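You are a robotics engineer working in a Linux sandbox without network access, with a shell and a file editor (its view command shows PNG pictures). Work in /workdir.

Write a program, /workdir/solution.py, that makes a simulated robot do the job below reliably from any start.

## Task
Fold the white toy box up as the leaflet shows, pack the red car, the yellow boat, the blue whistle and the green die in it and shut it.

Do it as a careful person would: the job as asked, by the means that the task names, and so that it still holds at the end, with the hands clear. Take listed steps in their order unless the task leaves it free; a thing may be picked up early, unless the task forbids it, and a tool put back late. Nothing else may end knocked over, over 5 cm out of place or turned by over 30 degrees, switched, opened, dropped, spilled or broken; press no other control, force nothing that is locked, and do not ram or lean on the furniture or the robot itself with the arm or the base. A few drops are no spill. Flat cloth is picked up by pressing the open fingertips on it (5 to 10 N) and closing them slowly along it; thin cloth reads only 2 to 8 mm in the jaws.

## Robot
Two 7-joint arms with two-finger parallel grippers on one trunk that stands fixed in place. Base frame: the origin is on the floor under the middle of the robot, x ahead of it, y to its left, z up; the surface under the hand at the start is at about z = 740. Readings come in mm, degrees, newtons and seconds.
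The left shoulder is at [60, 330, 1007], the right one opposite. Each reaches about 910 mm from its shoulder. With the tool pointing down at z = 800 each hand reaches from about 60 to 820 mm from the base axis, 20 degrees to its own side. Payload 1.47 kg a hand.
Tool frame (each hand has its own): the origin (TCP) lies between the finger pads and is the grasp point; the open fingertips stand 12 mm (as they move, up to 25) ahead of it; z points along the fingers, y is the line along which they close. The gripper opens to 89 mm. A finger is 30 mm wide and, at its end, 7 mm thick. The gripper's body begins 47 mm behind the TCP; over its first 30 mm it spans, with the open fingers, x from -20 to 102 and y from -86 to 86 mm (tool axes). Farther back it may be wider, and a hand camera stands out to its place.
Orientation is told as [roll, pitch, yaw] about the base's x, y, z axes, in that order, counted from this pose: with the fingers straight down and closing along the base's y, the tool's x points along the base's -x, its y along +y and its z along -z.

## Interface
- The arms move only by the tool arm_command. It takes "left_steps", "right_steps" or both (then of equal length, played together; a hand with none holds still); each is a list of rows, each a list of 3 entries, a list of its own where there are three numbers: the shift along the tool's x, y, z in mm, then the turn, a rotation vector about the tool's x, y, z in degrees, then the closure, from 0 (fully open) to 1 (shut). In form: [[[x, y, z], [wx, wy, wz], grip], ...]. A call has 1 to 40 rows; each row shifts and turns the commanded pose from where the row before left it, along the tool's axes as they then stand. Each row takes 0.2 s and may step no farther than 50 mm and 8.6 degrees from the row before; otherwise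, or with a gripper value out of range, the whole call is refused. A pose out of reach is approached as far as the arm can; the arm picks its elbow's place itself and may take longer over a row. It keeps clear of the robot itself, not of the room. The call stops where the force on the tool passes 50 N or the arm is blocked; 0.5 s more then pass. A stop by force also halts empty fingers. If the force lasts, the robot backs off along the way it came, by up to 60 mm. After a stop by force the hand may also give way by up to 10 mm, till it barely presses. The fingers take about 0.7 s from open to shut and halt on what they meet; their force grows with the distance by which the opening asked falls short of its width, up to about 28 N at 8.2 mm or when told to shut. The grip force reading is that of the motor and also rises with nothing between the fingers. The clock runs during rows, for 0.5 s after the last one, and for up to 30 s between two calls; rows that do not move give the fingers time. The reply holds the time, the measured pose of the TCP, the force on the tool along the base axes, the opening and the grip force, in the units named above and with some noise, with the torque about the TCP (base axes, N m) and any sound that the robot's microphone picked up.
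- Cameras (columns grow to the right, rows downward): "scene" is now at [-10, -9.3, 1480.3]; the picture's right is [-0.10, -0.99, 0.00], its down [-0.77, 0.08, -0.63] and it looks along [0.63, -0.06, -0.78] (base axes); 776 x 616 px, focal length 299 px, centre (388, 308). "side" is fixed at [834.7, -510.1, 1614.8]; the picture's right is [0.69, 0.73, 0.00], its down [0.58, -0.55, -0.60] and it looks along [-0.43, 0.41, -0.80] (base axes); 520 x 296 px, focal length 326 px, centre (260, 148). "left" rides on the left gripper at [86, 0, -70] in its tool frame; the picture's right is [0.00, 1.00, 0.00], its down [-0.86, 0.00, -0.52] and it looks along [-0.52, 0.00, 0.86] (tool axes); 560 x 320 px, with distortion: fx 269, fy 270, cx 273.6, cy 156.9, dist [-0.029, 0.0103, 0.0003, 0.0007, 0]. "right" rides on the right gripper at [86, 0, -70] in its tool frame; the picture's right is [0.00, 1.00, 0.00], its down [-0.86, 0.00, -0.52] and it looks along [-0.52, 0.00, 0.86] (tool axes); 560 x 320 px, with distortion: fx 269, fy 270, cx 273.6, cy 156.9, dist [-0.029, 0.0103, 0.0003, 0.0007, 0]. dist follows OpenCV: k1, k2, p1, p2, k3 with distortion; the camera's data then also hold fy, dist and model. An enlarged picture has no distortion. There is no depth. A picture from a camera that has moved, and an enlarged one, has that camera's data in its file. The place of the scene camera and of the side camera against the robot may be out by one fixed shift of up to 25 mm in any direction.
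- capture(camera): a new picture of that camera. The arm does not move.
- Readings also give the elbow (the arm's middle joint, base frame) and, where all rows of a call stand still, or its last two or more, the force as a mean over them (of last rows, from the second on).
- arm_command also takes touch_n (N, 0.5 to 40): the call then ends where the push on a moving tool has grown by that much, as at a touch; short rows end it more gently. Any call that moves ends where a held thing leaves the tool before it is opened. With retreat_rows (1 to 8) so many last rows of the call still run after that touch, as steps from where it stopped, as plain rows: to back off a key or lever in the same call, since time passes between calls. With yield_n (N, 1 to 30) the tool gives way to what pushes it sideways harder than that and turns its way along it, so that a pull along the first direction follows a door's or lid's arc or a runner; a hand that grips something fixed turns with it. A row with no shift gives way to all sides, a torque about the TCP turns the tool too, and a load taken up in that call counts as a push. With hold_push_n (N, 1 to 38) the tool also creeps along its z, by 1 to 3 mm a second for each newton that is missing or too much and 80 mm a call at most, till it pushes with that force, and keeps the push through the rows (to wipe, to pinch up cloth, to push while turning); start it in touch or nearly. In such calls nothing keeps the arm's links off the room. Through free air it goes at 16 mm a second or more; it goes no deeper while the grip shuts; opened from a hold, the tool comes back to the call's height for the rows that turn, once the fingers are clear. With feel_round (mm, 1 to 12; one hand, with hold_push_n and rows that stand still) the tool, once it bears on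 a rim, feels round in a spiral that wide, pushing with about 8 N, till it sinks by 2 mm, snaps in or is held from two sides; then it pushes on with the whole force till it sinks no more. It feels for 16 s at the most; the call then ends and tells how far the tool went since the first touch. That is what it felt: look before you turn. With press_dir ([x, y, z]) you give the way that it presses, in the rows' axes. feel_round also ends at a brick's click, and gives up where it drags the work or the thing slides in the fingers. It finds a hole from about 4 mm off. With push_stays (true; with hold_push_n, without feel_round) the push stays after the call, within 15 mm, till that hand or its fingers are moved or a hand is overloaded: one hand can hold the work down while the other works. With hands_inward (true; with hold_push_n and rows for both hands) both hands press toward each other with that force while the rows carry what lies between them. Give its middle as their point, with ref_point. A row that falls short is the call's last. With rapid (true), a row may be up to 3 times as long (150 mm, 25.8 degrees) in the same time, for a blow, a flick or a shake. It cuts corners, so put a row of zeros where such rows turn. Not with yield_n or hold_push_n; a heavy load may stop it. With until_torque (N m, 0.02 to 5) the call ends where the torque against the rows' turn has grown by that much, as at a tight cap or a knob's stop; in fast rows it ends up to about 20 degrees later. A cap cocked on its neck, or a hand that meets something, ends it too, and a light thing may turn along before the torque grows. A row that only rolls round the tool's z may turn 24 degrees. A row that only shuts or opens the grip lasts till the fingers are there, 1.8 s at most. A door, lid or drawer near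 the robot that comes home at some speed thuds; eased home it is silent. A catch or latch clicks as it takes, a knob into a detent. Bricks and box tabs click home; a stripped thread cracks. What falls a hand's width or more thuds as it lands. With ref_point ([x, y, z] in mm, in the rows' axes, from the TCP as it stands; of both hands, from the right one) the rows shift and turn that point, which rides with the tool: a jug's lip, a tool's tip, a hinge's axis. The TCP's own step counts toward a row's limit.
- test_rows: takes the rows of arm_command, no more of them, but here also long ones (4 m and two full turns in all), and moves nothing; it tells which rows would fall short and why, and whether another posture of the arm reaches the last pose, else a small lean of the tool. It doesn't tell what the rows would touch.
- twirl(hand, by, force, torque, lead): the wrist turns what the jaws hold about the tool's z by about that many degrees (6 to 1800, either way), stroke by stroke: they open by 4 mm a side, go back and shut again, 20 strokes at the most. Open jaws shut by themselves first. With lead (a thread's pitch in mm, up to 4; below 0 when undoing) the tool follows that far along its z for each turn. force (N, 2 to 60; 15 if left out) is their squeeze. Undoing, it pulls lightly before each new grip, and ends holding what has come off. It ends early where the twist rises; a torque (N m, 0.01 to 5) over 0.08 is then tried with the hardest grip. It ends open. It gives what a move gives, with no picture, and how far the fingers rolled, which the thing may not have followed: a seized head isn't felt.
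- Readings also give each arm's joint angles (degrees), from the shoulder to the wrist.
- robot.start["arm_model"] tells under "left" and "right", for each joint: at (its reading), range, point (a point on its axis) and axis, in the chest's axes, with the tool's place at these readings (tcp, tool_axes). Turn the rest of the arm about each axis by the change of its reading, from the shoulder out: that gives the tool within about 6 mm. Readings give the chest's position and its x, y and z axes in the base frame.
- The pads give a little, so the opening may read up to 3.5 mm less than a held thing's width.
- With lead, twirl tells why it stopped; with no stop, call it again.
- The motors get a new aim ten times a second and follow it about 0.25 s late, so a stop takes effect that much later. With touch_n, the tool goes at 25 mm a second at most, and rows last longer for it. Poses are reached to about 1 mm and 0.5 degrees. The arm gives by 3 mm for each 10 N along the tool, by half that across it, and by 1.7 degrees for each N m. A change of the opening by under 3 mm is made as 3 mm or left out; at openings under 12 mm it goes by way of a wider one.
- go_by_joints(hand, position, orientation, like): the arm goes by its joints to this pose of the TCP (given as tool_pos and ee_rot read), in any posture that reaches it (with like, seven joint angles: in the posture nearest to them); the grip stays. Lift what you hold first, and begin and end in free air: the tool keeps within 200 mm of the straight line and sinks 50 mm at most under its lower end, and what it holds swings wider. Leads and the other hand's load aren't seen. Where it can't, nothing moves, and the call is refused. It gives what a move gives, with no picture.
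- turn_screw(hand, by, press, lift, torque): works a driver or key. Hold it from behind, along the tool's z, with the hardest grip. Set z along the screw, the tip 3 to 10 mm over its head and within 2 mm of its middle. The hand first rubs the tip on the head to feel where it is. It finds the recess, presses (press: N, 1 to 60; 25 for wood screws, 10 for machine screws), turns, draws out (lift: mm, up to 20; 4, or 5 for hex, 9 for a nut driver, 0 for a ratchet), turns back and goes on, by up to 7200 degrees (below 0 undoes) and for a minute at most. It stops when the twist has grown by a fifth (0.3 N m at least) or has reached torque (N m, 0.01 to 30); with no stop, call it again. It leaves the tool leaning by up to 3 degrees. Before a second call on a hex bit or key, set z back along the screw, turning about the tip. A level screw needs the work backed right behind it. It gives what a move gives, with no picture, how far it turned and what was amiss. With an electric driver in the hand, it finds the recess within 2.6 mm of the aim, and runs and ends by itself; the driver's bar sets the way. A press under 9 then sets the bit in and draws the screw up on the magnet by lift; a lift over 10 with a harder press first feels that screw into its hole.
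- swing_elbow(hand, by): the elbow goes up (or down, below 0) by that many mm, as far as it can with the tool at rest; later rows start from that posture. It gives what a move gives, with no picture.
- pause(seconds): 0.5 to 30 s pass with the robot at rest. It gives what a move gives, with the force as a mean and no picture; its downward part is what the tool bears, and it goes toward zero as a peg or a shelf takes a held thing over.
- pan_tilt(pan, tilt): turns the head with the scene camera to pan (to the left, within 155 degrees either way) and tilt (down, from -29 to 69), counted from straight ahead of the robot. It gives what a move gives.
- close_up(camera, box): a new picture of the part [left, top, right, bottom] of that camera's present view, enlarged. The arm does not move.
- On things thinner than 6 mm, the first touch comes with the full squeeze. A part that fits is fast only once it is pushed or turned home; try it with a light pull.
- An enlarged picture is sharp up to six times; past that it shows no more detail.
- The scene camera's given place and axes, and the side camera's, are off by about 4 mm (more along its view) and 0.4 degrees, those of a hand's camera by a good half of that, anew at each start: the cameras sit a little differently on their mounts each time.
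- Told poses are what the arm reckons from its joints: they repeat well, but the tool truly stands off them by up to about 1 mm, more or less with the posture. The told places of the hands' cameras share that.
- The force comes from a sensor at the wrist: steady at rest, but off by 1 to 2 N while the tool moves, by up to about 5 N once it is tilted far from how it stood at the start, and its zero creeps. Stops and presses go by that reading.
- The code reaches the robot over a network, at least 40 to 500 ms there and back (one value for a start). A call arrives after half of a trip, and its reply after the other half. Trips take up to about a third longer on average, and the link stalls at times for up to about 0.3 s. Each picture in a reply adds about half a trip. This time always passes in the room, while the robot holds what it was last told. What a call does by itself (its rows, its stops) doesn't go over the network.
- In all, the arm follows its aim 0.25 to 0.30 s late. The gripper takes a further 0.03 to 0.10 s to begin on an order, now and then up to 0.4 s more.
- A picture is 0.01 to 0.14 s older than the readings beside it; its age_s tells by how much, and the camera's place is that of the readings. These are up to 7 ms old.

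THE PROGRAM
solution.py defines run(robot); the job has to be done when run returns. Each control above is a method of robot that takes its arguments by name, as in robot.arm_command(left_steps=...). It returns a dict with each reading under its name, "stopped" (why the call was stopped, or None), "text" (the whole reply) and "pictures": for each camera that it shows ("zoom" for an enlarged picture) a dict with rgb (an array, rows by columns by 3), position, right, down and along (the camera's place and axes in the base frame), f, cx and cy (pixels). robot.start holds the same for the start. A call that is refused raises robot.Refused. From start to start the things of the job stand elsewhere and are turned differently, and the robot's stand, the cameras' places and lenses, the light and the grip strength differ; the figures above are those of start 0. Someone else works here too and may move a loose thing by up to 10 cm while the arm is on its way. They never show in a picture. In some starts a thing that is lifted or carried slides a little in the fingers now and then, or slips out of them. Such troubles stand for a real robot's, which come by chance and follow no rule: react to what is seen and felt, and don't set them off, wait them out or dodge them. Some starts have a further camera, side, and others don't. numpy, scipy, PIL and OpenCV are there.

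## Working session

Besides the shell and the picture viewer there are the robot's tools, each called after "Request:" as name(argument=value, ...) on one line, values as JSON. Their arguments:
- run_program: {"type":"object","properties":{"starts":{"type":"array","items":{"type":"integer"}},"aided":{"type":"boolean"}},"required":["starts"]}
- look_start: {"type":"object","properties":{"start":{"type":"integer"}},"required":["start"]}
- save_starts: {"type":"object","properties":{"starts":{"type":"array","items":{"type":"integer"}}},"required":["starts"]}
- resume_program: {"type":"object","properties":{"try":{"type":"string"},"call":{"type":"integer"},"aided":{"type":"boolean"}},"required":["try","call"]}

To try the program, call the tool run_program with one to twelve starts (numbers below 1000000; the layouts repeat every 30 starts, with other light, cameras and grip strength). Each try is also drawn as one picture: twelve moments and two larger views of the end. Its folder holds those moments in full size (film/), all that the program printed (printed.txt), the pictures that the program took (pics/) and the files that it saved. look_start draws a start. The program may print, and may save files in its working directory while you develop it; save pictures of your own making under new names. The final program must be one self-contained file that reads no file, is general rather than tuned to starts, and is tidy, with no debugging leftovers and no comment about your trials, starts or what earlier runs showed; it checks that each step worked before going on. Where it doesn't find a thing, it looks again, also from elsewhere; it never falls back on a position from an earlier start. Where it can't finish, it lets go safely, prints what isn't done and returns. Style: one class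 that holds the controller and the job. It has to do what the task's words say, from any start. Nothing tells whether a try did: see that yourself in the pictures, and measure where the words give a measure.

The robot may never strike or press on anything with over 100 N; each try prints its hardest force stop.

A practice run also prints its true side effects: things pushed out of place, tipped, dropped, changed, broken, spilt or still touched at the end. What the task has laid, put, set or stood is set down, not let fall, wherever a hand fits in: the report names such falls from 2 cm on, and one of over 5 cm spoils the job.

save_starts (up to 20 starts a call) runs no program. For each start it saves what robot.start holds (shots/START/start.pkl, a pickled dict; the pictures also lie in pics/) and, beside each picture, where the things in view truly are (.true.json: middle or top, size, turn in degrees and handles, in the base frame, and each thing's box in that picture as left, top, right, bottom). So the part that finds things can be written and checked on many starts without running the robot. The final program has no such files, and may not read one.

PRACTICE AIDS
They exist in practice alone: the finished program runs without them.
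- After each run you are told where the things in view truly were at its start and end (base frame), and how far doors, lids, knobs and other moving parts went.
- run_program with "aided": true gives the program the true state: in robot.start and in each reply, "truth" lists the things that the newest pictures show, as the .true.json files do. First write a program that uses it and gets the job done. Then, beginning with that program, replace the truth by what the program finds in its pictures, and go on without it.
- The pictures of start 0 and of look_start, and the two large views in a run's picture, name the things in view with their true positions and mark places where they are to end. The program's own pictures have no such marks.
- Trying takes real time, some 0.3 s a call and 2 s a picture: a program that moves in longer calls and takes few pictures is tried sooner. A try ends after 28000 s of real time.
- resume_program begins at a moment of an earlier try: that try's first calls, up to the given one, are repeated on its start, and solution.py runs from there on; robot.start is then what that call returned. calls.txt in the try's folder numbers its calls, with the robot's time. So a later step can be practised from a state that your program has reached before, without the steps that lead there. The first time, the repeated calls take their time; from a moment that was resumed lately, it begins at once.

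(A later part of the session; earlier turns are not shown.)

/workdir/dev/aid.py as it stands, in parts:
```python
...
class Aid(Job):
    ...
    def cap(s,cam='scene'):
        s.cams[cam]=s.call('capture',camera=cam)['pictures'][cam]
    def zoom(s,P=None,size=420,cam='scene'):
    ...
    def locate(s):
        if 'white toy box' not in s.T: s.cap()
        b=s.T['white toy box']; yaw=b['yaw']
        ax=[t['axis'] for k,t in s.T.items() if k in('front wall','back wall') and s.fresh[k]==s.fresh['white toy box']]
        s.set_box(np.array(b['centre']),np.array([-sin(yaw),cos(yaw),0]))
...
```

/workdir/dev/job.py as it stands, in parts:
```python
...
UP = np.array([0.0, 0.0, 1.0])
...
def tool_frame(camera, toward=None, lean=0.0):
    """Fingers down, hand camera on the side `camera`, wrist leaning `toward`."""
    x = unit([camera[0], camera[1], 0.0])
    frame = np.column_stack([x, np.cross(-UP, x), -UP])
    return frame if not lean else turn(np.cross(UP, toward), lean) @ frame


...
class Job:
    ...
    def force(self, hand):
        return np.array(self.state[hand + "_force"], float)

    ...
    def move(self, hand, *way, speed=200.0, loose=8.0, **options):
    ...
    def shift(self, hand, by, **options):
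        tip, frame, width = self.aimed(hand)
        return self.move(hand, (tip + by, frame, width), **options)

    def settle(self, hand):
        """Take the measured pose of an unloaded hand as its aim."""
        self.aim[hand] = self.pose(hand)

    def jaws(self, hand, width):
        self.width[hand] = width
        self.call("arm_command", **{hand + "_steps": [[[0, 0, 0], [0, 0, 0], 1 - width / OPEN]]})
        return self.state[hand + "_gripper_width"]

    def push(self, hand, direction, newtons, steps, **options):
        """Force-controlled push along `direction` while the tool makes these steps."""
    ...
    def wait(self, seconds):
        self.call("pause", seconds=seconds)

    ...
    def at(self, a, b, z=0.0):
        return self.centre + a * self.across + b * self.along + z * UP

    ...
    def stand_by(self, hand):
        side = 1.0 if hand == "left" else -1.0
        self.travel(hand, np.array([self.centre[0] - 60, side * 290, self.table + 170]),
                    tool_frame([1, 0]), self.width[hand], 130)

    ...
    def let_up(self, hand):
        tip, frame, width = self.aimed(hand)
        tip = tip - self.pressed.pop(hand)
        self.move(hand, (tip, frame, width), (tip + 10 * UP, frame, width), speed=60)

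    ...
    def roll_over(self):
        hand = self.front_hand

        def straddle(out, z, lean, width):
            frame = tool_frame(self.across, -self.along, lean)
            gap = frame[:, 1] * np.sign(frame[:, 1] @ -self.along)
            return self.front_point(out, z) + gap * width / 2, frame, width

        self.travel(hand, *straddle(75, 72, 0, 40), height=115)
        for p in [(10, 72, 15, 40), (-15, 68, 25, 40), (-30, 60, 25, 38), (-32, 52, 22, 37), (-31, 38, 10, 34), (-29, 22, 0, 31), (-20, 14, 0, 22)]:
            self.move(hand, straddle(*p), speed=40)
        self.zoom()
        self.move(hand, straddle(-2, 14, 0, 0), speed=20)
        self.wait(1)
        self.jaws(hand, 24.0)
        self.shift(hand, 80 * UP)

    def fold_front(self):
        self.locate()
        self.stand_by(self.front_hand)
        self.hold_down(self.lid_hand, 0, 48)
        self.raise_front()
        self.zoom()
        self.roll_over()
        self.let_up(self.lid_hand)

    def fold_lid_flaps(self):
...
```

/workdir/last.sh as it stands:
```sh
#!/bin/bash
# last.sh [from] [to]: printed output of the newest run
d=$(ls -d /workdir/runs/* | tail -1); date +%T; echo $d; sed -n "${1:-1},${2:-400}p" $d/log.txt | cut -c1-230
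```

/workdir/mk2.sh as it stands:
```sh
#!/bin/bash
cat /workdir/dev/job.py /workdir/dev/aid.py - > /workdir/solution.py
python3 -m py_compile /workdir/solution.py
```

View /workdir/runs/035_start1/pics/162_zoom.png

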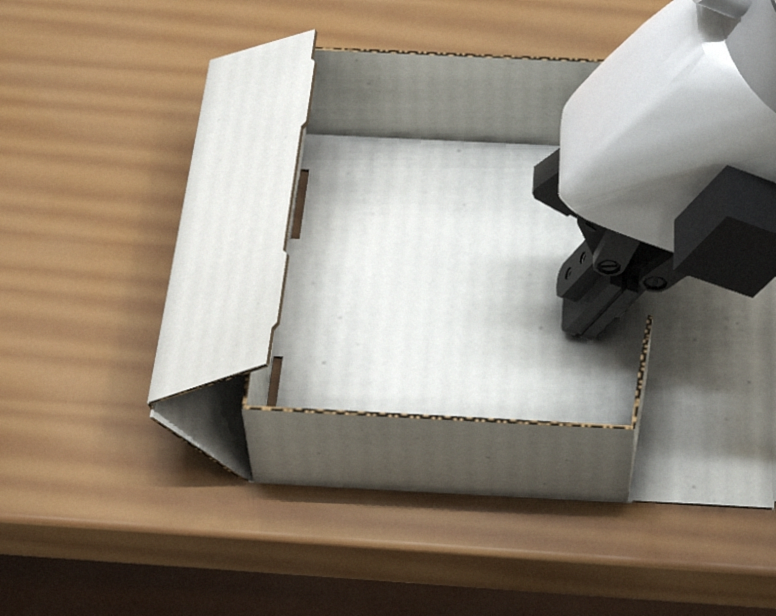

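View /workdir/runs/035_start1/pics/158_zoom.png

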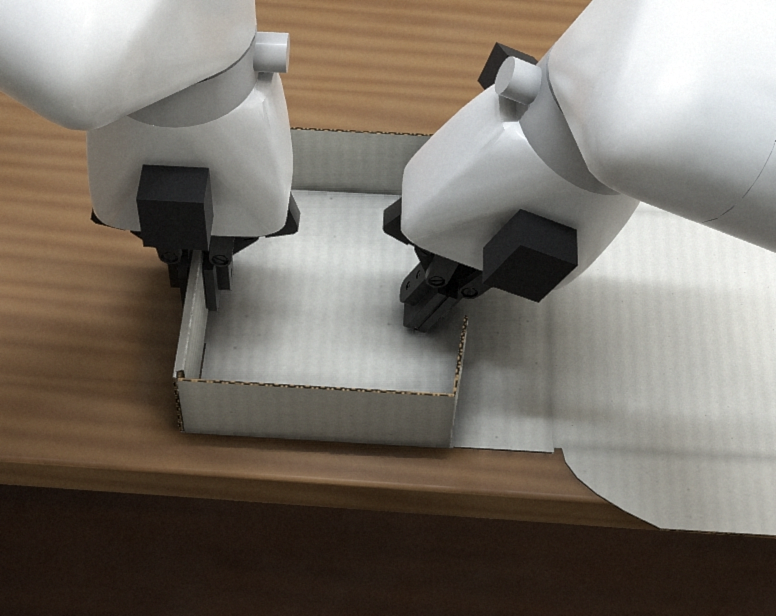

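```bash
cd /workdir && ./mk2.sh <<'EOF'
def body(j):
    j.cap(); j.locate()
    hand=j.front_hand
    j.width[hand]=0.
    def t(f,*a,**k):
        try: f(*a,**k)
        except Trouble as e: print('T',e)
    for i in range(3):
        t(j.shift,hand,-3.5*UP,speed=20,loose=20)
    print(j.state['text'])
    j.zoom(j.at(0,-30,20),300)
    j.jaws(hand,14.)
    j.settle(hand)
    t(j.shift,hand,25*UP,speed=50,loose=20)
    j.jaws(hand,0.)
    for i in range(4):
        t(j.shift,hand,-5*UP,speed=20,loose=20)
    j.jaws(hand,24.)
    j.shift(hand,80*UP)
    j.zoom(j.at(0,-30,20),300)
EOF
```

```text
(no output)
```

Request:
resume_program(try="035_start1", call=124, aided=true)

```text
start 1: the program ran to its end; ended at 322 s after 15 calls; force stops 0; side effects: order box is still touched; picture: runs/036_start1/film.png
truly, at the start (base frame, mm): white toy box middle [557.0, 73.0, 741.0], turned 179.0 degrees; red car middle [514.0, 417.0, 749.0], turned -73.0 degrees; white toy box inside top [557.0, 72.0, 742.0], turned 179.0 degrees; yellow boat middle [820.0, -345.0, 750.0], turned -41.0 degrees; blue whistle middle [647.0, -408.0, 748.0], turned -94.0 degrees; green die middle [678.0, 366.0, 750.0], turned 95.0 degrees; white toy box inner wall middle [561.0, 227.0, 741.0], turned to -0.0 degrees (shut 90.0, open 0.0); white toy box right front ear middle [448.0, 174.0, 741.0], turned to -0.0 degrees (shut 90.0, open 0.0); white toy box wall top middle [560.0, 199.0, 741.0], turned to -0.0 degrees (shut 90.0, open 0.0); white toy box front wall middle [559.0, 171.0, 741.0], turned to -0.0 degrees (shut 90.0, open 0.0); white toy box right lid wing middle [450.0, -121.0, 741.0], turned to 0.0 degrees (shut 90.0, open 0.0); white toy box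 lid flap middle [550.0, -210.0, 741.0], turned to 0.0 degrees (shut 90.0, open 0.0); white toy box right side middle [445.0, 75.0, 741.0], turned to -0.0 degrees (shut 90.0, open 0.0); white toy box left front ear middle [671.0, 169.0, 741.0], turned to -0.0 degrees (shut 90.0, open 0.0); white toy box lid middle [552.0, -120.0, 741.0], turned to 0.0 degrees (shut 90.0, open 0.0); white toy box right back ear middle [443.0, -22.0, 741.0], turned to 0.0 degrees (shut 90.0, open 0.0)
truly, at the end (base frame, mm): white toy box middle [521.0, 50.0, 741.0], turned -179.0 degrees; red car middle [514.0, 417.0, 749.0], turned -73.0 degrees; white toy box inside top [521.0, 49.0, 742.0], turned -179.0 degrees; yellow boat middle [820.0, -345.0, 750.0], turned -41.0 degrees; blue whistle middle [647.0, -408.0, 748.0], turned -94.0 degrees; green die middle [678.0, 366.0, 750.0], turned 95.0 degrees; white toy box back wall middle [523.0, -48.0, 741.0], turned to 0.0 degrees (shut 90.0, open 0.0); white toy box inner wall middle [520.0, 131.0, 797.0], turned to 73.3 degrees (shut 90.0, open 0.0); white toy box right back ear middle [463.0, -24.0, 767.0], turned to 84.0 degrees (shut 90.0, open 0.0); white toy box left back ear middle [582.0, -23.0, 767.0], turned to 81.3 degrees (shut 90.0, open 0.0); white toy box wall top middle [520.0, 154.0, 784.0], turned to 30.7 degrees (shut 90.0, open 0.0); white toy box front wall middle [520.0, 138.0, 762.0], turned to 52.0 degrees (shut 90.0, open 0.0); white toy box right front ear middle [463.0, 119.0, 768.0], turned to 89.0 degrees (shut 90.0, open 0.0); white toy box left front ear middle [578.0, 121.0, 768.0], turned to 88.8 degrees (shut 90.0, open 0.0); white toy box left side middle [608.0, 51.0, 767.0], turned to 88.4 degrees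 (shut 90.0, open 0.0); white toy box right side middle [435.0, 49.0, 767.0], turned to 88.3 degrees (shut 90.0, open 0.0)
truly, parts that move: white toy box inner wall turns from 90 (shut) to 0 (open) degrees: -0 at the start, -0 to 126.9 on the way, 73.3 at the end; white toy box right front ear turns from 90 (shut) to 0 (open) degrees: -0 at the start, -0 to 90 on the way, 89 at the end; white toy box wall top turns from 90 (shut) to 0 (open) degrees: -0 at the start, -0 to 55.1 on the way, 30.7 at the end; white toy box front wall turns from 90 (shut) to 0 (open) degrees: -0 at the start, -0 to 90.5 on the way, 52 at the end; white toy box right lid wing turns from 90 (shut) to 0 (open) degrees: 0 at the start, 0 to 0 on the way, 0 at the end; white toy box lid flap turns from 90 (shut) to 0 (open) degrees: 0 at the start, 0 to 0 on the way, 0 at the end; white toy box right side turns from 90 (shut) to 0 (open) degrees: -0 at the start, -0 to 88.3 on the way, 88.3 at the end; white toy box left front ear turns from 90 (shut) to 0 (open) degrees: -0 at the start, -0 to 90 on the way, 88.8 at the end

ANGLES Rs=88.3 Ls=88.4 fw=52.0 top=30.7 in=73.3 bw=0.0 Lfe=88.8 Rfe=89.0 Lbe=81.3 Rbe=84.0
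```

```bash
cd /workdir && ./last.sh | cut -c1-200
```

```text
11:12:09
/workdir/runs/036_start1
1 303s capture L[0 3 0] R[ 0 -2  4] in=125 fw=90 top=55 Rfe=90 Lfe=90 Lbe=81 Rbe=84 Ls=88 Rs=88 box[521  49 741] -179/0  [('taken', '')]
2 305s l[ -0.5 -69.2  12.7] w6 e292 L[-3  3  6] R[ 1 -2  4]    
3 306s l[ -0.3 -69.   12.6] w6 e292 L[-6  4 11] R[ 1 -2  4]    
4 307s l[  0.1 -68.8  12.6] w6 e291 L[-9  6 20] R[ 2 -2  3]  box[522  48 741] -179/0  
clock: 307.1
left_tool_pos: [519.9, 117.7, 776.6]
left_ee_rot: [-0.2, -0.1, -179.5]
left_force: [-8.9, 6.0, 20.0]
left_ft_torque: [0.16, 0.34, -0.05]
left_gripper_width: 6.5
left_gripper_force: 28.0
left_joint angles: [7.9, 25.0, 17.2, 119.6, -12.2, 37.2, 33.9]
left_elbow: [226.0, 291.1, 1251.0]
right_tool_pos: [522.1, -9.4, 764.9]
right_ee_rot: [-26.2, 1.0, -179.1]
right_force: [1.6, -1.8, 3.2]
right_ft_torque: [0.05, 0.14, 0.04]
right_gripper_width: 0.0
right_gripper_force: 21.8
right_joint angles: [6.6, 32.4, 24.9, 118.3, 28.2, 21.5, 0.0]
right_elbow: [253.1, -285.0, 1229.0]
left joints allow a turn about the tool's z of: [240.0, -190.0]
chest position: [-0.5, 0.1, 1007.1]
chest axes: [[1.0, 0.0, 0.0006], [0.0, 1.0, 0.0], [-0.0006, 0.0, 1.0]]
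head pan, tilt: [4.7, 51.2]
6 310s l[  1.3 -68.9  12.7] w14 e291 L[ 0 -1  1] R[ 2 -1  4] in=124 top=49 box[522  49 741] -180/0  
7 311s l[ -0.3 -68.5  27.7] w14 e293 L[-1 -2  0] R[1 0 4] in=120 top=43 box[521  50 741] -179/0  
8 313s l[ -0.  -70.3  27.7] w6 e293 L[0 2 0] R[ 1 -1  4] in=126 top=53   
9 314s l[  0.5 -69.8  27.7] w6 e293 L[-5  5 10] R[ 1 -1  4]  box[521  49 741] -179/0  
10 315s l[  0.4 -69.8  27.5] w6 e293 L[-8  7 19] R[ 2 -1  4] in=126 top=54   
11 316s l[  0.9 -69.5  27.4] w6 e293 L[-12   8  29] R[ 2 -1  3]  box[522  49 741] -179/0  
12 318s l[  2.5 -69.3  24.2] w6 e292 L[-10   8  30] R[ 2 -1  3] in=124 top=55   
13 320s l[  2.6 -69.1  24.5] w24 e292 L[ 0 -1  1] R[ 2 -1  4] in=116 fw=89 top=45   
14 322s l[ -0.8 -70.   88. ] w24 e298 L[0 0 0] R[1 0 4] in=73 fw=52 top=31 Rfe=89 Lfe=89 box[521  50 741] -179/0  
try: body(j)
         ~~~~^^^
  File "solution.py", line 482, in body
    j.shift(hand,80*UP)
    ~~~~~~~^^^^^^^^^^^^
  File "solution.py", line 126, in shift
    return self.move(hand, (tip + by, frame, width), **options)
           ~~~~~~~~~^^^^^^^^^^^^^^^^^^^^^^^^^^^^^^^^^^^^^^^^^^^
  File "solution.py", line 117, in move
    raise Trouble("the %s hand did not get there: %s" % (hand, reply["stopped"] or "%.0f mm short" % miss))
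<run_path>.Trouble: the left hand did not get there: 10 mm short

ANGLES Rs=88.3 Ls=88.4 fw=52.0 top=30.7 in=73.3 bw=0.0 Lfe=88.8 Rfe=89.0 Lbe=81.3 Rbe=84.0
```

```bash
cd /workdir && ./mk2.sh <<'EOF'
def body(j):
    j.cap(); j.locate()
    hand=j.front_hand
    j.width[hand]=0.
    def t(f,*a,**k):
        try: f(*a,**k)
        except Trouble as e: print('T',e)
    j.jaws(hand,14.)
    j.settle(hand)
    fr=tool_frame(j.across,-j.across,45)
    t(j.move,hand,(j.at(30,-69.5,34),fr,14.),speed=50)
    j.jaws(hand,9.)
    j.zoom(j.at(0,-60,40),260)
    for i in range(7):
        t(j.shift,hand,-3*UP,speed=20,loose=20)
        if j.force(hand)[2]>22: break
    j.zoom(j.at(0,-60,40),260)
    j.jaws(hand,0.)
    j.wait(1)
    j.jaws(hand,24.)
    t(j.shift,hand,80*UP,loose=30)
    j.zoom(j.at(0,-30,20),300)
EOF
```

```text
(no output)
```

Request:
resume_program(try="035_start1", call=124, aided=true)

```text
start 1: the program ran to its end; ended at 326 s after 18 calls; force stops 0; side effects: order box is still touched; picture: runs/037_start1/film.png
truly, at the start (base frame, mm): white toy box middle [557.0, 73.0, 741.0], turned 179.0 degrees; red car middle [514.0, 417.0, 749.0], turned -73.0 degrees; white toy box inside top [557.0, 72.0, 742.0], turned 179.0 degrees; yellow boat middle [820.0, -345.0, 750.0], turned -41.0 degrees; blue whistle middle [647.0, -408.0, 748.0], turned -94.0 degrees; green die middle [678.0, 366.0, 750.0], turned 95.0 degrees; white toy box inner wall middle [561.0, 227.0, 741.0], turned to -0.0 degrees (shut 90.0, open 0.0); white toy box right front ear middle [448.0, 174.0, 741.0], turned to -0.0 degrees (shut 90.0, open 0.0); white toy box wall top middle [560.0, 199.0, 741.0], turned to -0.0 degrees (shut 90.0,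 open 0.0); white toy box front wall middle [559.0, 171.0, 741.0], turned to -0.0 degrees (shut 90.0, open 0.0); white toy box right lid wing middle [450.0, -121.0, 741.0], turned to 0.0 degrees (shut 90.0, open 0.0); white toy box lid flap middle [550.0, -210.0, 741.0], turned to 0.0 degrees (shut 90.0, open 0.0); white toy box right side middle [445.0, 75.0, 741.0], turned to -0.0 degrees (shut 90.0, open 0.0); white toy box left front ear middle [671.0, 169.0, 741.0], turned to -0.0 degrees (shut 90.0, open 0.0); white toy box lid middle [552.0, -120.0, 741.0], turned to 0.0 degrees (shut 90.0, open 0.0); white toy box right back ear middle [443.0, -22.0, 741.0], turned to 0.0 degrees (shut 90.0, open 0.0)
truly, at the end (base frame, mm): white toy box middle [524.0, 58.0, 741.0], turned -180.0 degrees; red car middle [514.0, 417.0, 749.0], turned -73.0 degrees; white toy box inside top [524.0, 57.0, 742.0], turned -180.0 degrees; yellow boat middle [820.0, -345.0, 750.0], turned -41.0 degrees; blue whistle middle [647.0, -408.0, 748.0], turned -94.0 degrees; white toy box back wall middle [524.0, -40.0, 741.0], turned to 0.0 degrees (shut 90.0, open 0.0); white toy box right back ear middle [465.0, -15.0, 767.0], turned to 83.8 degrees (shut 90.0, open 0.0); white toy box inner wall middle [523.0, 140.0, 797.0], turned to 73.2 degrees (shut 90.0, open 0.0); white toy box left back ear middle [583.0, -15.0, 767.0], turned to 81.1 degrees (shut 90.0, open 0.0); white toy box wall top middle [523.0, 163.0, 784.0], turned to 30.1 degrees (shut 90.0, open 0.0); white toy box front wall middle [523.0, 146.0, 762.0], turned to 52.0 degrees (shut 90.0, open 0.0); white toy box left front ear middle [581.0, 129.0, 768.0], turned to 88.8 degrees (shut 90.0, open 0.0); white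 toy box right front ear middle [466.0, 128.0, 768.0], turned to 89.1 degrees (shut 90.0, open 0.0); white toy box right side middle [437.0, 58.0, 767.0], turned to 88.5 degrees (shut 90.0, open 0.0); white toy box left side middle [610.0, 59.0, 767.0], turned to 88.5 degrees (shut 90.0, open 0.0); white toy box lid middle [525.0, -134.0, 741.0], turned to -0.0 degrees (shut 90.0, open 0.0)
truly, parts that move: white toy box inner wall turns from 90 (shut) to 0 (open) degrees: -0 at the start, -0 to 126.1 on the way, 73.2 at the end; white toy box right front ear turns from 90 (shut) to 0 (open) degrees: -0 at the start, -0 to 90 on the way, 89.1 at the end; white toy box wall top turns from 90 (shut) to 0 (open) degrees: -0 at the start, -0 to 54.8 on the way, 30.1 at the end; white toy box front wall turns from 90 (shut) to 0 (open) degrees: -0 at the start, -0 to 90.5 on the way, 52 at the end; white toy box right lid wing turns from 90 (shut) to 0 (open) degrees: 0 at the start, 0 to 0 on the way, 0 at the end; white toy box lid flap turns from 90 (shut) to 0 (open) degrees: 0 at the start, 0 to 0 on the way, 0 at the end; white toy box right side turns from 90 (shut) to 0 (open) degrees: -0 at the start, -0 to 88.5 on the way, 88.5 at the end; white toy box left front ear turns from 90 (shut) to 0 (open) degrees: -0 at the start, -0 to 90 on the way, 88.8 at the end
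17 325s l[ 29.6 -70.1  94. ] w24 e268 L[0 0 0] R[ 2 -1  1] in=74 fw=52 top=30 Rfe=89 Lfe=89 box[524  58 741] -180/0  
ANGLES Rs=88.5 Ls=88.5 fw=52.0 top=30.1 in=73.2 bw=0.0 Lfe=88.8 Rfe=89.1 Lbe=81.1 Rbe=83.8
```

```bash
cd /workdir && ./last.sh | cut -c1-200; ls runs/037*/pics
```

```text
11:15:24
/workdir/runs/037_start1
1 303s capture L[0 3 0] R[ 0 -2  4] in=125 fw=90 top=55 Rfe=90 Lfe=90 Lbe=81 Rbe=84 Ls=88 Rs=88 box[521  49 741] -179/0  [('taken', '')]
2 305s l[ -0.3 -68.5  13.4] w14 e292 L[ 0 -1  1] R[ 1 -1  4] top=46   
3 308s l[ 30.2 -69.   34.5] w14 e230 L[ 0 -2  1] R[3 0 4] in=122 top=43 box[524  52 741] 179/0  
4 309s l[ 29.9 -70.3  33.7] w10 e230 L[-1  0  0] R[2 0 4] in=126 top=46   
6 311s l[ 30.4 -70.   32.5] w10 e230 L[-2  2  3] R[2 0 4]    
7 312s l[ 30.8 -70.2  29.6] w10 e228 L[0 1 3] R[2 0 4] top=48 box[524  51 741] 179/0  
8 313s l[ 30.  -69.8  26.4] w10 e227 L[-1  0  0] R[ 1 -1  2]   stopped in row 1 (left hand): the held thing left the tool; the comman 
T the left hand did not get there: stopped in row 1 (left hand): the held thing left the tool; the commanded pose is now the measured one
9 314s l[ 30.5 -70.   24.2] w10 e226 L[-1  0  2] R[ 1 -1  1] top=49   
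10 316s l[ 30.4 -70.   20.9] w10 e225 L[0 0 2] R[ 1 -1  1]    
11 317s l[ 30.4 -70.2  18.8] w10 e224 L[-1  0  4] R[1 0 1] top=50   
12 318s l[ 30.2 -70.   18.1] w9 e224 L[-2  1 10] R[2 0 1] in=124 top=52   
14 320s l[ 30.6 -71.   17.8] w7 e224 L[-3  2 12] R[ 1 -1  1] in=125 top=54   
15 322s pause L[-2  2 10] R[ 2 -1  1]    
16 324s l[ 30.  -71.3  18.4] w24 e225 L[0 0 2] R[1 0 1] in=120 top=49   
17 325s l[ 29.6 -70.1  94. ] w24 e268 L[0 0 0] R[ 2 -1  1] in=74 fw=52 top=30 Rfe=89 Lfe=89 box[524  58 741] -180/0  
ANGLES Rs=88.5 Ls=88.5 fw=52.0 top=30.1 in=73.2 bw=0.0 Lfe=88.8 Rfe=89.1 Lbe=81.1 Rbe=83.8
161_scene.json
161_scene.png
165_zoom.json
165_zoom.png
173_zoom.json
173_zoom.png
179_zoom.json
179_zoom.png
```

View /workdir/runs/037_start1/pics/173_zoom.png

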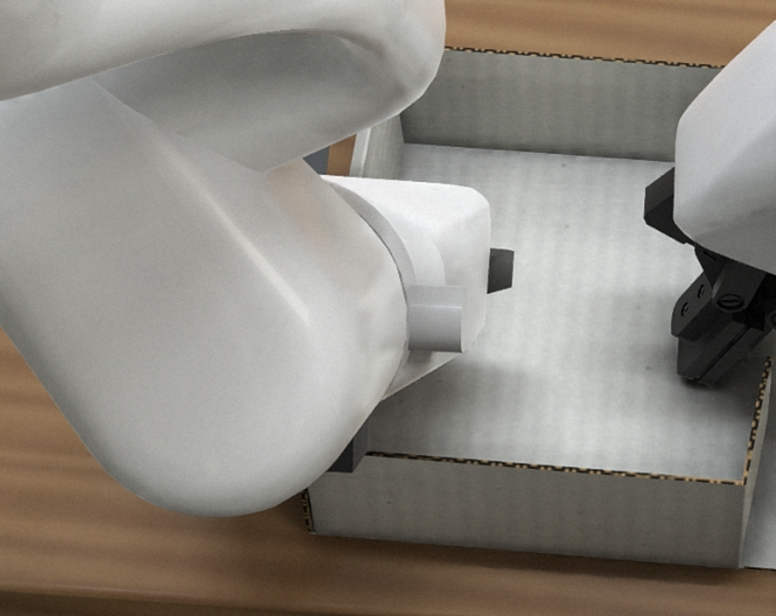

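```bash
cd /workdir && ./mk2.sh <<'EOF'
def body(j):
    j.cap(); j.locate()
    hand=j.front_hand
    j.width[hand]=9.
    def t(f,*a,**k):
        try: f(*a,**k)
        except Trouble as e: print('T',e)
    print(j.state['left_gripper_force'])
    for i in range(7):
        t(j.shift,hand,-3*UP,speed=20,loose=30)
        print(j.state['left_gripper_force'],j.state['left_ft_torque'])
        if j.force(hand)[2]>33: break
    j.jaws(hand,0.)
    j.wait(1)
    j.jaws(hand,24.)
    t(j.shift,hand,80*UP,loose=30)
EOF
```

```text
(no output)
```

Request:
resume_program(try="037_start1", call=136, aided=true)

```text
start 1: the program ran to its end; ended at 333 s after 12 calls; force stops 0; side effects: order box is still touched; picture: runs/038_start1/film.png
truly, at the start (base frame, mm): white toy box middle [557.0, 73.0, 741.0], turned 179.0 degrees; red car middle [514.0, 417.0, 749.0], turned -73.0 degrees; white toy box inside top [557.0, 72.0, 742.0], turned 179.0 degrees; yellow boat middle [820.0, -345.0, 750.0], turned -41.0 degrees; blue whistle middle [647.0, -408.0, 748.0], turned -94.0 degrees; green die middle [678.0, 366.0, 750.0], turned 95.0 degrees; white toy box inner wall middle [561.0, 227.0, 741.0], turned to -0.0 degrees (shut 90.0, open 0.0); white toy box right front ear middle [448.0, 174.0, 741.0], turned to -0.0 degrees (shut 90.0, open 0.0); white toy box wall top middle [560.0, 199.0, 741.0], turned to -0.0 degrees (shut 90.0, open 0.0); white toy box front wall middle [559.0, 171.0, 741.0], turned to -0.0 degrees (shut 90.0, open 0.0); white toy box right lid wing middle [450.0, -121.0, 741.0], turned to 0.0 degrees (shut 90.0, open 0.0); white toy box lid flap middle [550.0, -210.0, 741.0], turned to 0.0 degrees (shut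 90.0, open 0.0); white toy box right side middle [445.0, 75.0, 741.0], turned to -0.0 degrees (shut 90.0, open 0.0); white toy box left front ear middle [671.0, 169.0, 741.0], turned to -0.0 degrees (shut 90.0, open 0.0); white toy box lid middle [552.0, -120.0, 741.0], turned to 0.0 degrees (shut 90.0, open 0.0); white toy box right back ear middle [443.0, -22.0, 741.0], turned to 0.0 degrees (shut 90.0, open 0.0)
truly, at the end (base frame, mm): white toy box middle [525.0, 56.0, 741.0], turned 180.0 degrees; red car middle [514.0, 417.0, 749.0], turned -73.0 degrees; white toy box inside top [525.0, 55.0, 742.0], turned 180.0 degrees; yellow boat middle [820.0, -345.0, 750.0], turned -41.0 degrees; blue whistle middle [647.0, -408.0, 748.0], turned -94.0 degrees; white toy box back wall middle [525.0, -42.0, 741.0], turned to 0.0 degrees (shut 90.0, open 0.0); white toy box inner wall middle [525.0, 135.0, 793.0], turned to 71.8 degrees (shut 90.0, open 0.0); white toy box right back ear middle [466.0, -17.0, 767.0], turned to 83.9 degrees (shut 90.0, open 0.0); white toy box left back ear middle [584.0, -18.0, 767.0], turned to 81.1 degrees (shut 90.0, open 0.0); white toy box wall top middle [525.0, 160.0, 784.0], turned to 41.3 degrees (shut 90.0, open 0.0); white toy box front wall middle [525.0, 144.0, 762.0], turned to 51.9 degrees (shut 90.0, open 0.0); white toy box left front ear middle [582.0, 126.0, 767.0], turned to 88.3 degrees (shut 90.0, open 0.0); white toy box right front ear middle [468.0, 126.0, 767.0], turned to 88.4 degrees (shut 90.0, open 0.0); white toy box right side middle [439.0, 56.0, 767.0], turned to 88.9 degrees (shut 90.0, open 0.0); white toy box left side middle [612.0, 56.0, 767.0], turned to 88.8 degrees (shut 90.0, open 0.0); white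 toy box lid middle [525.0, -137.0, 741.0], turned to -0.0 degrees (shut 90.0, open 0.0)
truly, parts that move: white toy box inner wall turns from 90 (shut) to 0 (open) degrees: -0 at the start, -0 to 126.1 on the way, 71.8 at the end; white toy box right front ear turns from 90 (shut) to 0 (open) degrees: -0 at the start, -0 to 90 on the way, 88.4 at the end; white toy box wall top turns from 90 (shut) to 0 (open) degrees: -0 at the start, -0 to 77.1 on the way, 41.3 at the end; white toy box front wall turns from 90 (shut) to 0 (open) degrees: -0 at the start, -0 to 90.5 on the way, 51.9 at the end; white toy box right lid wing turns from 90 (shut) to 0 (open) degrees: 0 at the start, 0 to 0 on the way, 0 at the end; white toy box lid flap turns from 90 (shut) to 0 (open) degrees: 0 at the start, 0 to 0 on the way, 0 at the end; white toy box right side turns from 90 (shut) to 0 (open) degrees: -0 at the start, -0 to 88.9 on the way, 88.9 at the end; white toy box left front ear turns from 90 (shut) to 0 (open) degrees: -0 at the start, -0 to 90 on the way, 88.3 at the end
12 333s l[ 24.1 -68.7  86. ] w24 e264 L[-1 -1  0] R[ 0 -1  1] in=72 fw=52 top=41 Lfe=88 Rfe=88 box[525  56 741] 180/0  
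ANGLES Rs=88.9 Ls=88.8 fw=52.1 top=41.3 in=71.8 bw=0.0 lid=-0.0 Lfe=88.3 Rfe=88.4 Lbe=81.1 Rbe=83.9
```

```bash
cd /workdir && ./last.sh | cut -c1-200
```

```text
11:18:16
/workdir/runs/038_start1
1 318s capture L[-2  1 10] R[2 0 1] in=124 fw=90 top=52 Lfe=90 Rbe=84 Lbe=81 Rfe=90 Ls=88 Rs=88 box[524  51 741] 179/0  [('taken', '')]
0.8
2 319s l[ 24.6 -68.8  17.4] w10 e224 L[-4  2 15] R[2 0 1] in=119 top=56   
2.5 [0.13, 0.45, 0.08]
3 320s l[ 24.7 -68.6  16.2] w10 e223 L[-5  2 19] R[2 0 1] in=104 top=71   
4.3 [0.21, 0.6, 0.14]
4 322s l[ 24.8 -68.4  15.9] w10 e223 L[-7  4 24] R[ 1 -1  1] in=103 top=73   
3.6 [0.17, 0.79, 0.09]
5 323s l[ 24.3 -68.7  15.7] w10 e224 L[-1  0  5] R[ 0 -1  1] in=108 top=69  stopped in row 1 (left hand): the held thing left the tool; the comman 
T the left hand did not get there: stopped in row 1 (left hand): the held thing left the tool; the commanded pose is now the measured one
2.1 [0.09, 0.26, 0.11]
6 324s l[ 24.7 -68.6  15.8] w10 e224 L[-4  1 11] R[1 0 1] in=106 top=70   
2.2 [0.11, 0.32, 0.09]
7 326s l[ 24.7 -68.5  15.3] w10 e224 L[-5  2 17] R[1 0 1] in=104 top=72   
2.4 [0.13, 0.51, 0.07]
8 327s l[ 24.6 -68.4  15.1] w10 e224 L[-6  3 22] R[2 0 1]    
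2.1 [0.15, 0.69, 0.08]
9 328s l[ 25.1 -69.4  14.6] w8 e225 L[-7  5 24] R[1 0 1] in=106 top=75 box[524  50 741] 179/0  
10 330s pause L[-6  5 24] R[ 2 -1  1] in=103 top=77 box[525  50 741] 179/0  
11 332s l[ 24.9 -69.3  14.9] w24 e225 L[0 0 3] R[1 0 1] fw=90 top=76   
12 333s l[ 24.1 -68.7  86. ] w24 e264 L[-1 -1  0] R[ 0 -1  1] in=72 fw=52 top=41 Lfe=88 Rfe=88 box[525  56 741] 180/0  
ANGLES Rs=88.9 Ls=88.8 fw=52.1 top=41.3 in=71.8 bw=0.0 lid=-0.0 Lfe=88.3 Rfe=88.4 Lbe=81.1 Rbe=83.9
```

```bash
cd /workdir && ./mk2.sh <<'EOF'
def body(j):
    j.cap(); j.locate()
    hand=j.front_hand
    j.width[hand]=9.
    def t(f,*a,**k):
        try: f(*a,**k)
        except Trouble as e: print('T',e)
    for n in (28,33,38):
        j.push(hand,-UP,n,[np.zeros(3)]*10,push_stays=True)
        print(j.state['left_gripper_force'],j.state['left_ft_torque'],j.state['left_gripper_width'],j.T['inner wall']['now'],j.T['wall top']['now'],j.T['inner wall']['centre'],j.T['white toy box']['centre'])
    j.cap('right'); j.zoom(j.at(-40,-70,20),160,'right')
    j.width[hand]=0.
    for n in (38,38):
        j.push(hand,-UP,n,[np.zeros(3)]*10,push_stays=True)
        print(j.state['left_gripper_force'],j.state['left_ft_torque'],j.state['left_gripper_width'],j.T['inner wall']['now'],j.T['wall top']['now'],j.T['inner wall']['centre'],j.T['white toy box']['centre'])
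    j.jaws(hand,24.)
    t(j.shift,hand,80*UP,loose=30)
EOF
```

```text
(no output)
```

Request:
resume_program(try="037_start1", call=136, aided=true)

```text
start 1: the program ran to its end; ended at 338 s after 11 calls; force stops 0; side effects: order box is still touched; picture: runs/039_start1/film.png
truly, at the start (base frame, mm): white toy box middle [557.0, 73.0, 741.0], turned 179.0 degrees; red car middle [514.0, 417.0, 749.0], turned -73.0 degrees; white toy box inside top [557.0, 72.0, 742.0], turned 179.0 degrees; yellow boat middle [820.0, -345.0, 750.0], turned -41.0 degrees; blue whistle middle [647.0, -408.0, 748.0], turned -94.0 degrees; green die middle [678.0, 366.0, 750.0], turned 95.0 degrees; white toy box inner wall middle [561.0, 227.0, 741.0], turned to -0.0 degrees (shut 90.0, open 0.0); white toy box right front ear middle [448.0, 174.0, 741.0], turned to -0.0 degrees (shut 90.0, open 0.0); white toy box wall top middle [560.0, 199.0, 741.0], turned to -0.0 degrees (shut 90.0, open 0.0); white toy box front wall middle [559.0, 171.0, 741.0], turned to -0.0 degrees (shut 90.0, open 0.0); white toy box right lid wing middle [450.0, -121.0, 741.0], turned to 0.0 degrees (shut 90.0, open 0.0); white toy box lid flap middle [550.0, -210.0, 741.0], turned to 0.0 degrees (shut 90.0, open 0.0); white toy box right side middle [445.0, 75.0, 741.0], turned to -0.0 degrees (shut 90.0, open 0.0); white toy box left front ear middle [671.0, 169.0, 741.0], turned to -0.0 degrees (shut 90.0, open 0.0); white toy box lid middle [552.0, -120.0, 741.0], turned to 0.0 degrees (shut 90.0, open 0.0); white toy box right back ear middle [443.0, -22.0, 741.0], turned to 0.0 degrees (shut 90.0, open 0.0)
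truly, at the end (base frame, mm): white toy box middle [524.0, 55.0, 741.0], turned -180.0 degrees; red car middle [514.0, 417.0, 749.0], turned -73.0 degrees; white toy box inside top [524.0, 54.0, 742.0], turned -180.0 degrees; yellow boat middle [820.0, -345.0, 750.0], turned -41.0 degrees; blue whistle middle [647.0, -408.0, 748.0], turned -94.0 degrees; white toy box back wall middle [524.0, -43.0, 741.0], turned to 0.0 degrees (shut 90.0, open 0.0); white toy box inner wall middle [524.0, 134.0, 793.0], turned to 72.6 degrees (shut 90.0, open 0.0); white toy box right back ear middle [465.0, -18.0, 767.0], turned to 83.9 degrees (shut 90.0, open 0.0); white toy box left back ear middle [583.0, -19.0, 767.0], turned to 81.1 degrees (shut 90.0, open 0.0); white toy box wall top middle [524.0, 159.0, 785.0], turned to 40.6 degrees (shut 90.0, open 0.0); white toy box front wall middle [524.0, 143.0, 762.0], turned to 52.1 degrees (shut 90.0, open 0.0); white toy box left front ear middle [581.0, 126.0, 767.0], turned to 88.3 degrees (shut 90.0, open 0.0); white toy box right front ear middle [466.0, 125.0, 767.0], turned to 88.4 degrees (shut 90.0, open 0.0); white toy box right side middle [437.0, 55.0, 767.0], turned to 88.8 degrees (shut 90.0, open 0.0); white toy box left side middle [610.0, 55.0, 767.0], turned to 88.8 degrees (shut 90.0, open 0.0); white toy box lid middle [524.0, -138.0, 741.0], turned to -0.0 degrees (shut 90.0, open 0.0)
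truly, parts that move: white toy box inner wall turns from 90 (shut) to 0 (open) degrees: -0 at the start, -0 to 124 on the way, 72.6 at the end; white toy box right front ear turns from 90 (shut) to 0 (open) degrees: -0 at the start, -0 to 88.4 on the way, 88.4 at the end; white toy box wall top turns from 90 (shut) to 0 (open) degrees: -0 at the start, -0 to 73.6 on the way, 40.6 at the end; white toy box front wall turns from 90 (shut) to 0 (open) degrees: -0 at the start, -0 to 90.5 on the way, 52.1 at the end; white toy box right lid wing turns from 90 (shut) to 0 (open) degrees: 0 at the start, 0 to 0 on the way, 0 at the end; white toy box lid flap turns from 90 (shut) to 0 (open) degrees: 0 at the start, 0 to 0 on the way, 0 at the end; white toy box right side turns from 90 (shut) to 0 (open) degrees: -0 at the start, -0 to 88.8 on the way, 88.8 at the end; white toy box left front ear turns from 90 (shut) to 0 (open) degrees: -0 at the start, -0 to 91.1 on the way, 88.3 at the end
11 337s l[ 23.3 -69.2  76.9] w24 e259 L[-1  0  0] R[ 1 -1  1] in=73 fw=52 top=41 Lfe=88 box[524  55 741] -180/0  
ANGLES Rs=88.8 Ls=88.8 fw=52.3 top=40.6 in=72.6 bw=0.0 lid=-0.0 Rw=0.0 Lfe=88.3 Lbe=81.1 Rbe=83.9
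```

```bash
cd /workdir && ./last.sh | cut -c1-200; ls runs/039*/pics
```

```text
11:20:58
/workdir/runs/039_start1
1 318s capture L[-2  1 10] R[2 0 1] in=124 fw=90 top=52 Lfe=90 Rbe=84 Lbe=81 Ls=88 Rs=88 box[524  51 741] 179/0  [('taken', '')]
2 321s l[ 24.6 -68.3  15.4] w11 e223 L[-8  4 28] R[2 0 1] in=102 top=73   
4.0 [0.17, 0.94, 0.1] 10.9 101.8 73.4 [525.0, 116.0, 769.0] [524.0, 51.0, 741.0]
3 324s l[ 24.8 -68.1  15.1] w10 e223 L[-9  5 32] R[ 1 -1  0]    
4.0 [0.17, 1.16, 0.08] 10.4 101.7 73.5 [525.0, 116.0, 769.0] [524.0, 51.0, 741.0]
4 327s l[ 25.4 -67.8  14.9] w10 e223 L[-11   6  36] R[ 1 -1  0]    
4.2 [0.19, 1.35, 0.06] 10.4 101.7 73.6 [526.0, 116.0, 769.0] [524.0, 51.0, 741.0]
8 332s l[ 25.7 -67.8  14.9] w10 e223 L[-8  6 37] R[ 1 -1  0]  box[525  50 741] 179/0  
22.8 [0.21, 1.57, 0.17] 10.4 102.6 73.3 [526.0, 116.0, 769.0] [525.0, 50.0, 741.0]
9 335s l[ 26.1 -67.8  14.9] w10 e223 L[-8  6 36] R[ 1 -1  0] in=103   
21.9 [0.17, 0.95, 0.19] 10.0 103.3 73.2 [526.0, 116.0, 769.0] [525.0, 50.0, 741.0]
10 336s l[ 26.8 -66.7  14.8] w24 e224 L[-9  4 37] R[1 0 0] in=104 top=72 Lfe=91   
11 337s l[ 23.3 -69.2  76.9] w24 e259 L[-1  0  0] R[ 1 -1  1] in=73 fw=52 top=41 Lfe=88 box[524  55 741] -180/0  
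ANGLES Rs=88.8 Ls=88.8 fw=52.3 top=40.6 in=72.6 bw=0.0 lid=-0.0 Rw=0.0 Lfe=88.3 Lbe=81.1 Rbe=83.9
175_scene.json
175_scene.png
179_right.json
179_right.png
180_right.json
180_right.png
181_zoom.json
181_zoom.png
```

View /workdir/runs/039_start1/pics/180_right.png

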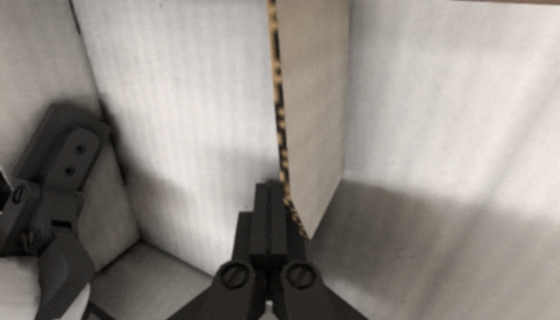

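```bash
cd /workdir && ./mk2.sh <<'EOF'
def body(j):
    j.cap(); j.locate()
    hand=j.front_hand
    def t(f,*a,**k):
        try: f(*a,**k)
        except Trouble as e: print('T',e)
    j.jaws(hand,5.)
    for n in (15,22,28,33,38):
        r=j.push(hand,-UP,n,[np.zeros(3)]*8,push_stays=True)
        print(j.state['left_gripper_force'],j.state['left_ft_torque'],j.state['left_gripper_width'],j.T['inner wall']['now'],j.T['wall top']['now'],j.T['inner wall']['centre'],j.T['white toy box']['centre'])
    j.width[hand]=16.
    for n in (38,):
        j.push(hand,-UP,n,[np.zeros(3)]*10,push_stays=True)
        print(j.state['left_gripper_force'],j.state['left_ft_torque'],j.state['left_gripper_width'],j.T['inner wall']['now'],j.T['wall top']['now'],j.T['inner wall']['centre'],j.T['white toy box']['centre'])
    j.jaws(hand,24.)
    t(j.shift,hand,80*UP,loose=30)
EOF
```

```text
(no output)
```

Request:
resume_program(try="037_start1", call=136, aided=true)

```text
start 1: the program ran to its end; ended at 338 s after 10 calls; force stops 0; side effects: order box is still touched; picture: runs/040_start1/film.png
truly, at the start (base frame, mm): white toy box middle [557.0, 73.0, 741.0], turned 179.0 degrees; red car middle [514.0, 417.0, 749.0], turned -73.0 degrees; white toy box inside top [557.0, 72.0, 742.0], turned 179.0 degrees; yellow boat middle [820.0, -345.0, 750.0], turned -41.0 degrees; blue whistle middle [647.0, -408.0, 748.0], turned -94.0 degrees; green die middle [678.0, 366.0, 750.0], turned 95.0 degrees; white toy box inner wall middle [561.0, 227.0, 741.0], turned to -0.0 degrees (shut 90.0, open 0.0); white toy box right front ear middle [448.0, 174.0, 741.0], turned to -0.0 degrees (shut 90.0, open 0.0); white toy box wall top middle [560.0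, 199.0, 741.0], turned to -0.0 degrees (shut 90.0, open 0.0); white toy box front wall middle [559.0, 171.0, 741.0], turned to -0.0 degrees (shut 90.0, open 0.0); white toy box right lid wing middle [450.0, -121.0, 741.0], turned to 0.0 degrees (shut 90.0, open 0.0); white toy box lid flap middle [550.0, -210.0, 741.0], turned to 0.0 degrees (shut 90.0, open 0.0); white toy box right side middle [445.0, 75.0, 741.0], turned to -0.0 degrees (shut 90.0, open 0.0); white toy box left front ear middle [671.0, 169.0, 741.0], turned to -0.0 degrees (shut 90.0, open 0.0); white toy box lid middle [552.0, -120.0, 741.0], turned to 0.0 degrees (shut 90.0, open 0.0); white toy box right back ear middle [443.0, -22.0, 741.0], turned to 0.0 degrees (shut 90.0, open 0.0)
truly, at the end (base frame, mm): white toy box middle [525.0, 50.0, 741.0], turned 179.0 degrees; red car middle [514.0, 417.0, 749.0], turned -73.0 degrees; white toy box inside top [525.0, 49.0, 742.0], turned 179.0 degrees; yellow boat middle [820.0, -345.0, 750.0], turned -41.0 degrees; blue whistle middle [647.0, -408.0, 748.0], turned -94.0 degrees; white toy box wall top middle [526.0, 120.0, 793.0], turned to 90.4 degrees (shut 90.0, open 0.0); white toy box back wall middle [523.0, -48.0, 741.0], turned to 0.0 degrees (shut 90.0, open 0.0); white toy box right back ear middle [465.0, -21.0, 767.0], turned to 84.0 degrees (shut 90.0, open 0.0); white toy box left back ear middle [582.0, -25.0, 767.0], turned to 81.3 degrees (shut 90.0, open 0.0); white toy box inner wall middle [526.0, 117.0, 767.0], turned to 88.8 degrees (shut 90.0, open 0.0); white toy box front wall middle [526.0, 123.0, 767.0], turned to 89.5 degrees (shut 90.0, open 0.0); white toy box left front ear middle [583.0, 119.0, 767.0], turned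 to 89.6 degrees (shut 90.0, open 0.0); white toy box right side middle [439.0, 52.0, 767.0], turned to 90.2 degrees (shut 90.0, open 0.0); white toy box left side middle [611.0, 49.0, 767.0], turned to 89.4 degrees (shut 90.0, open 0.0); white toy box lid middle [521.0, -142.0, 741.0], turned to -0.0 degrees (shut 90.0, open 0.0); white toy box right lid wing middle [419.0, -144.0, 741.0], turned to 0.0 degrees (shut 90.0, open 0.0)
truly, parts that move: white toy box inner wall turns from 90 (shut) to 0 (open) degrees: -0 at the start, -0 to 125.3 on the way, 88.8 at the end; white toy box right front ear turns from 90 (shut) to 0 (open) degrees: -0 at the start, -0 to -0 on the way, -0 at the end; white toy box wall top turns from 90 (shut) to 0 (open) degrees: -0 at the start, -0 to 91 on the way, 90.4 at the end; white toy box front wall turns from 90 (shut) to 0 (open) degrees: -0 at the start, -0 to 90.6 on the way, 89.5 at the end; white toy box right lid wing turns from 90 (shut) to 0 (open) degrees: 0 at the start, 0 to 0 on the way, 0 at the end; white toy box lid flap turns from 90 (shut) to 0 (open) degrees: 0 at the start, 0 to 0 on the way, 0 at the end; white toy box right side turns from 90 (shut) to 0 (open) degrees: -0 at the start, -0 to 90.2 on the way, 90.2 at the end; white toy box left front ear turns from 90 (shut) to 0 (open) degrees: -0 at the start, -0 to 90.6 on the way, 89.6 at the end
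10 338s l[ 24.  -69.1  76.6] w24 e258 L[ 0 -1  0] R[1 0 2] fw=90   
ANGLES Rs=90.2 Ls=89.4 fw=89.5 top=90.4 in=88.8 bw=0.0 lid=-0.0 Lw=0.0 Rw=0.0 Lfe=89.6 Lbe=81.3 Rbe=84.0
```

```bash
cd /workdir && ./last.sh | cut -c1-200
```

```text
11:23:46
/workdir/runs/040_start1
1 318s capture L[-2  1 10] R[2 0 1] in=124 fw=90 top=52 Lfe=90 Rbe=84 Lbe=81 Ls=88 Rs=88 box[524  51 741] 179/0  [('taken', '')]
2 320s l[ 24.7 -69.9  17.8] w8 e223 L[-2  1 11] R[ 1 -1  1] in=125 top=54   
3 322s l[ 24.8 -69.9  17.8] w7 e224 L[-4  2 14] R[ 1 -1  1]    
10.6 [0.28, 0.53, 0.02] 7.1 124.6 54.9 [525.0, 119.0, 770.0] [524.0, 51.0, 741.0]
4 324s l[ 25.  -69.7  17.6] w7 e224 L[-6  4 22] R[2 0 0] in=124 top=56   
10.3 [0.3, 0.6, -0.04] 7.1 123.9 55.6 [525.0, 119.0, 770.0] [524.0, 51.0, 741.0]
5 327s l[ 25.3 -69.2  16.9] w8 e224 L[-8  5 27] R[2 0 1] in=116 top=64   
11.2 [0.32, 0.71, 0.0] 7.7 116.0 63.9 [525.0, 118.0, 769.0] [524.0, 51.0, 741.0]
6 330s l[ 25.9 -69.4  15.1] w8 e223 L[-8  5 32] R[1 0 1] in=92 fw=90 top=88 Ls=89 Rs=90   [('heard', 'click, click')]
12.3 [0.33, 0.96, 0.08] 8.0 92.2 88.3 [526.0, 118.0, 767.0] [524.0, 51.0, 741.0]
7 332s l[ 26.1 -69.   15. ] w8 e223 L[-10   6  38] R[1 0 0]  box[524  50 741] 179/0  
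12.1 [0.35, 1.12, 0.02] 7.7 92.2 88.3 [526.0, 118.0, 767.0] [524.0, 50.0, 741.0]
8 335s l[ 26.2 -67.3  13.9] w16 e224 L[-9  5 37] R[1 0 0] in=89 fw=91 top=91 box[525  50 741] 179/0  
0.1 [0.02, 1.47, -0.16] 16.0 89.0 90.8 [526.0, 117.0, 767.0] [525.0, 50.0, 741.0]
9 336s l[ 26.2 -67.4  14. ] w24 e224 L[-9  4 37] R[1 0 0]    
10 338s l[ 24.  -69.1  76.6] w24 e258 L[ 0 -1  0] R[1 0 2] fw=90   
ANGLES Rs=90.2 Ls=89.4 fw=89.5 top=90.4 in=88.8 bw=0.0 lid=-0.0 Lw=0.0 Rw=0.0 Lfe=89.6 Lbe=81.3 Rbe=84.0
```

```bash
cd /workdir
python3 - <<'EOF'
s=open('dev/job.py').read()
a=s.index("        for p in [(10, 72, 15, 40)")
b=s.index("    def fold_front(self):")
s=s[:a]+'''        self.move(hand, *[straddle(*p) for p in [(10, 72, 15, 40), (-15, 68, 25, 40), (-30, 60, 25, 38), (-32, 52, 22, 37),
                                                 (-31, 38, 10, 34), (-29, 22, 0, 31)]], speed=40)
        self.let_up(self.lid_hand)
        self.stand_by(self.lid_hand)
        self.insist(hand, straddle(-10, 16, 0, 14), speed=30)

    def insist(self, hand, goal, **options):
        """Go on to the goal although the card slides out from between the pads on the way."""
        for _ in range(4):
            try:
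                return self.move(hand, goal, **options)
            except Trouble:
                if "left the tool" not in (self.state["stopped"] or ""):
                    raise

    def lock_front(self):
        """With the double wall between the fingers, press on its top with the palm till the tabs click home."""
        hand = self.front_hand
        frame = tool_frame(self.across, -self.across, 45)
        self.insist(hand, (self.at(25, -69.5, 32), frame, 14.0), speed=50)
        self.insist(hand, (self.at(25, -69.5, 21), frame, 14.0), speed=30, loose=15)
        heard = ""
        for width, newtons in [(5, 12), (5, 36), (9, 38), (16, 4), (0, 4), (4, 20), (7, 38), (10, 38)]:
            self.width[hand] = width
            heard += str(self.push(hand, -UP, newtons, [np.zeros(3)] * 14).get("heard"))
            if heard.count("click") >= 2:
                break
        self.width[hand] = 22.0
        self.push(hand, -UP, 30, [np.zeros(3)] * 8)
        self.shift(hand, 70 * UP, loose=40)

'''+s[b:]
s=s.replace('''        self.zoom()
        self.roll_over()
        self.let_up(self.lid_hand)
''','''        self.roll_over()
        self.lock_front()
''')
open('dev/job.py','w').write(s)
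EOF
./mk2.sh <<'EOF'
def body(j):
    j.cap(); j.locate()
    j.shift(j.lid_hand,60*UP)
    j.fold_lid_flaps()
    j.stand_by(j.front_hand); j.stand_by(j.lid_hand)
    j.zoom(j.at(0,120,20),450)
EOF
```

```text
(no output)
```

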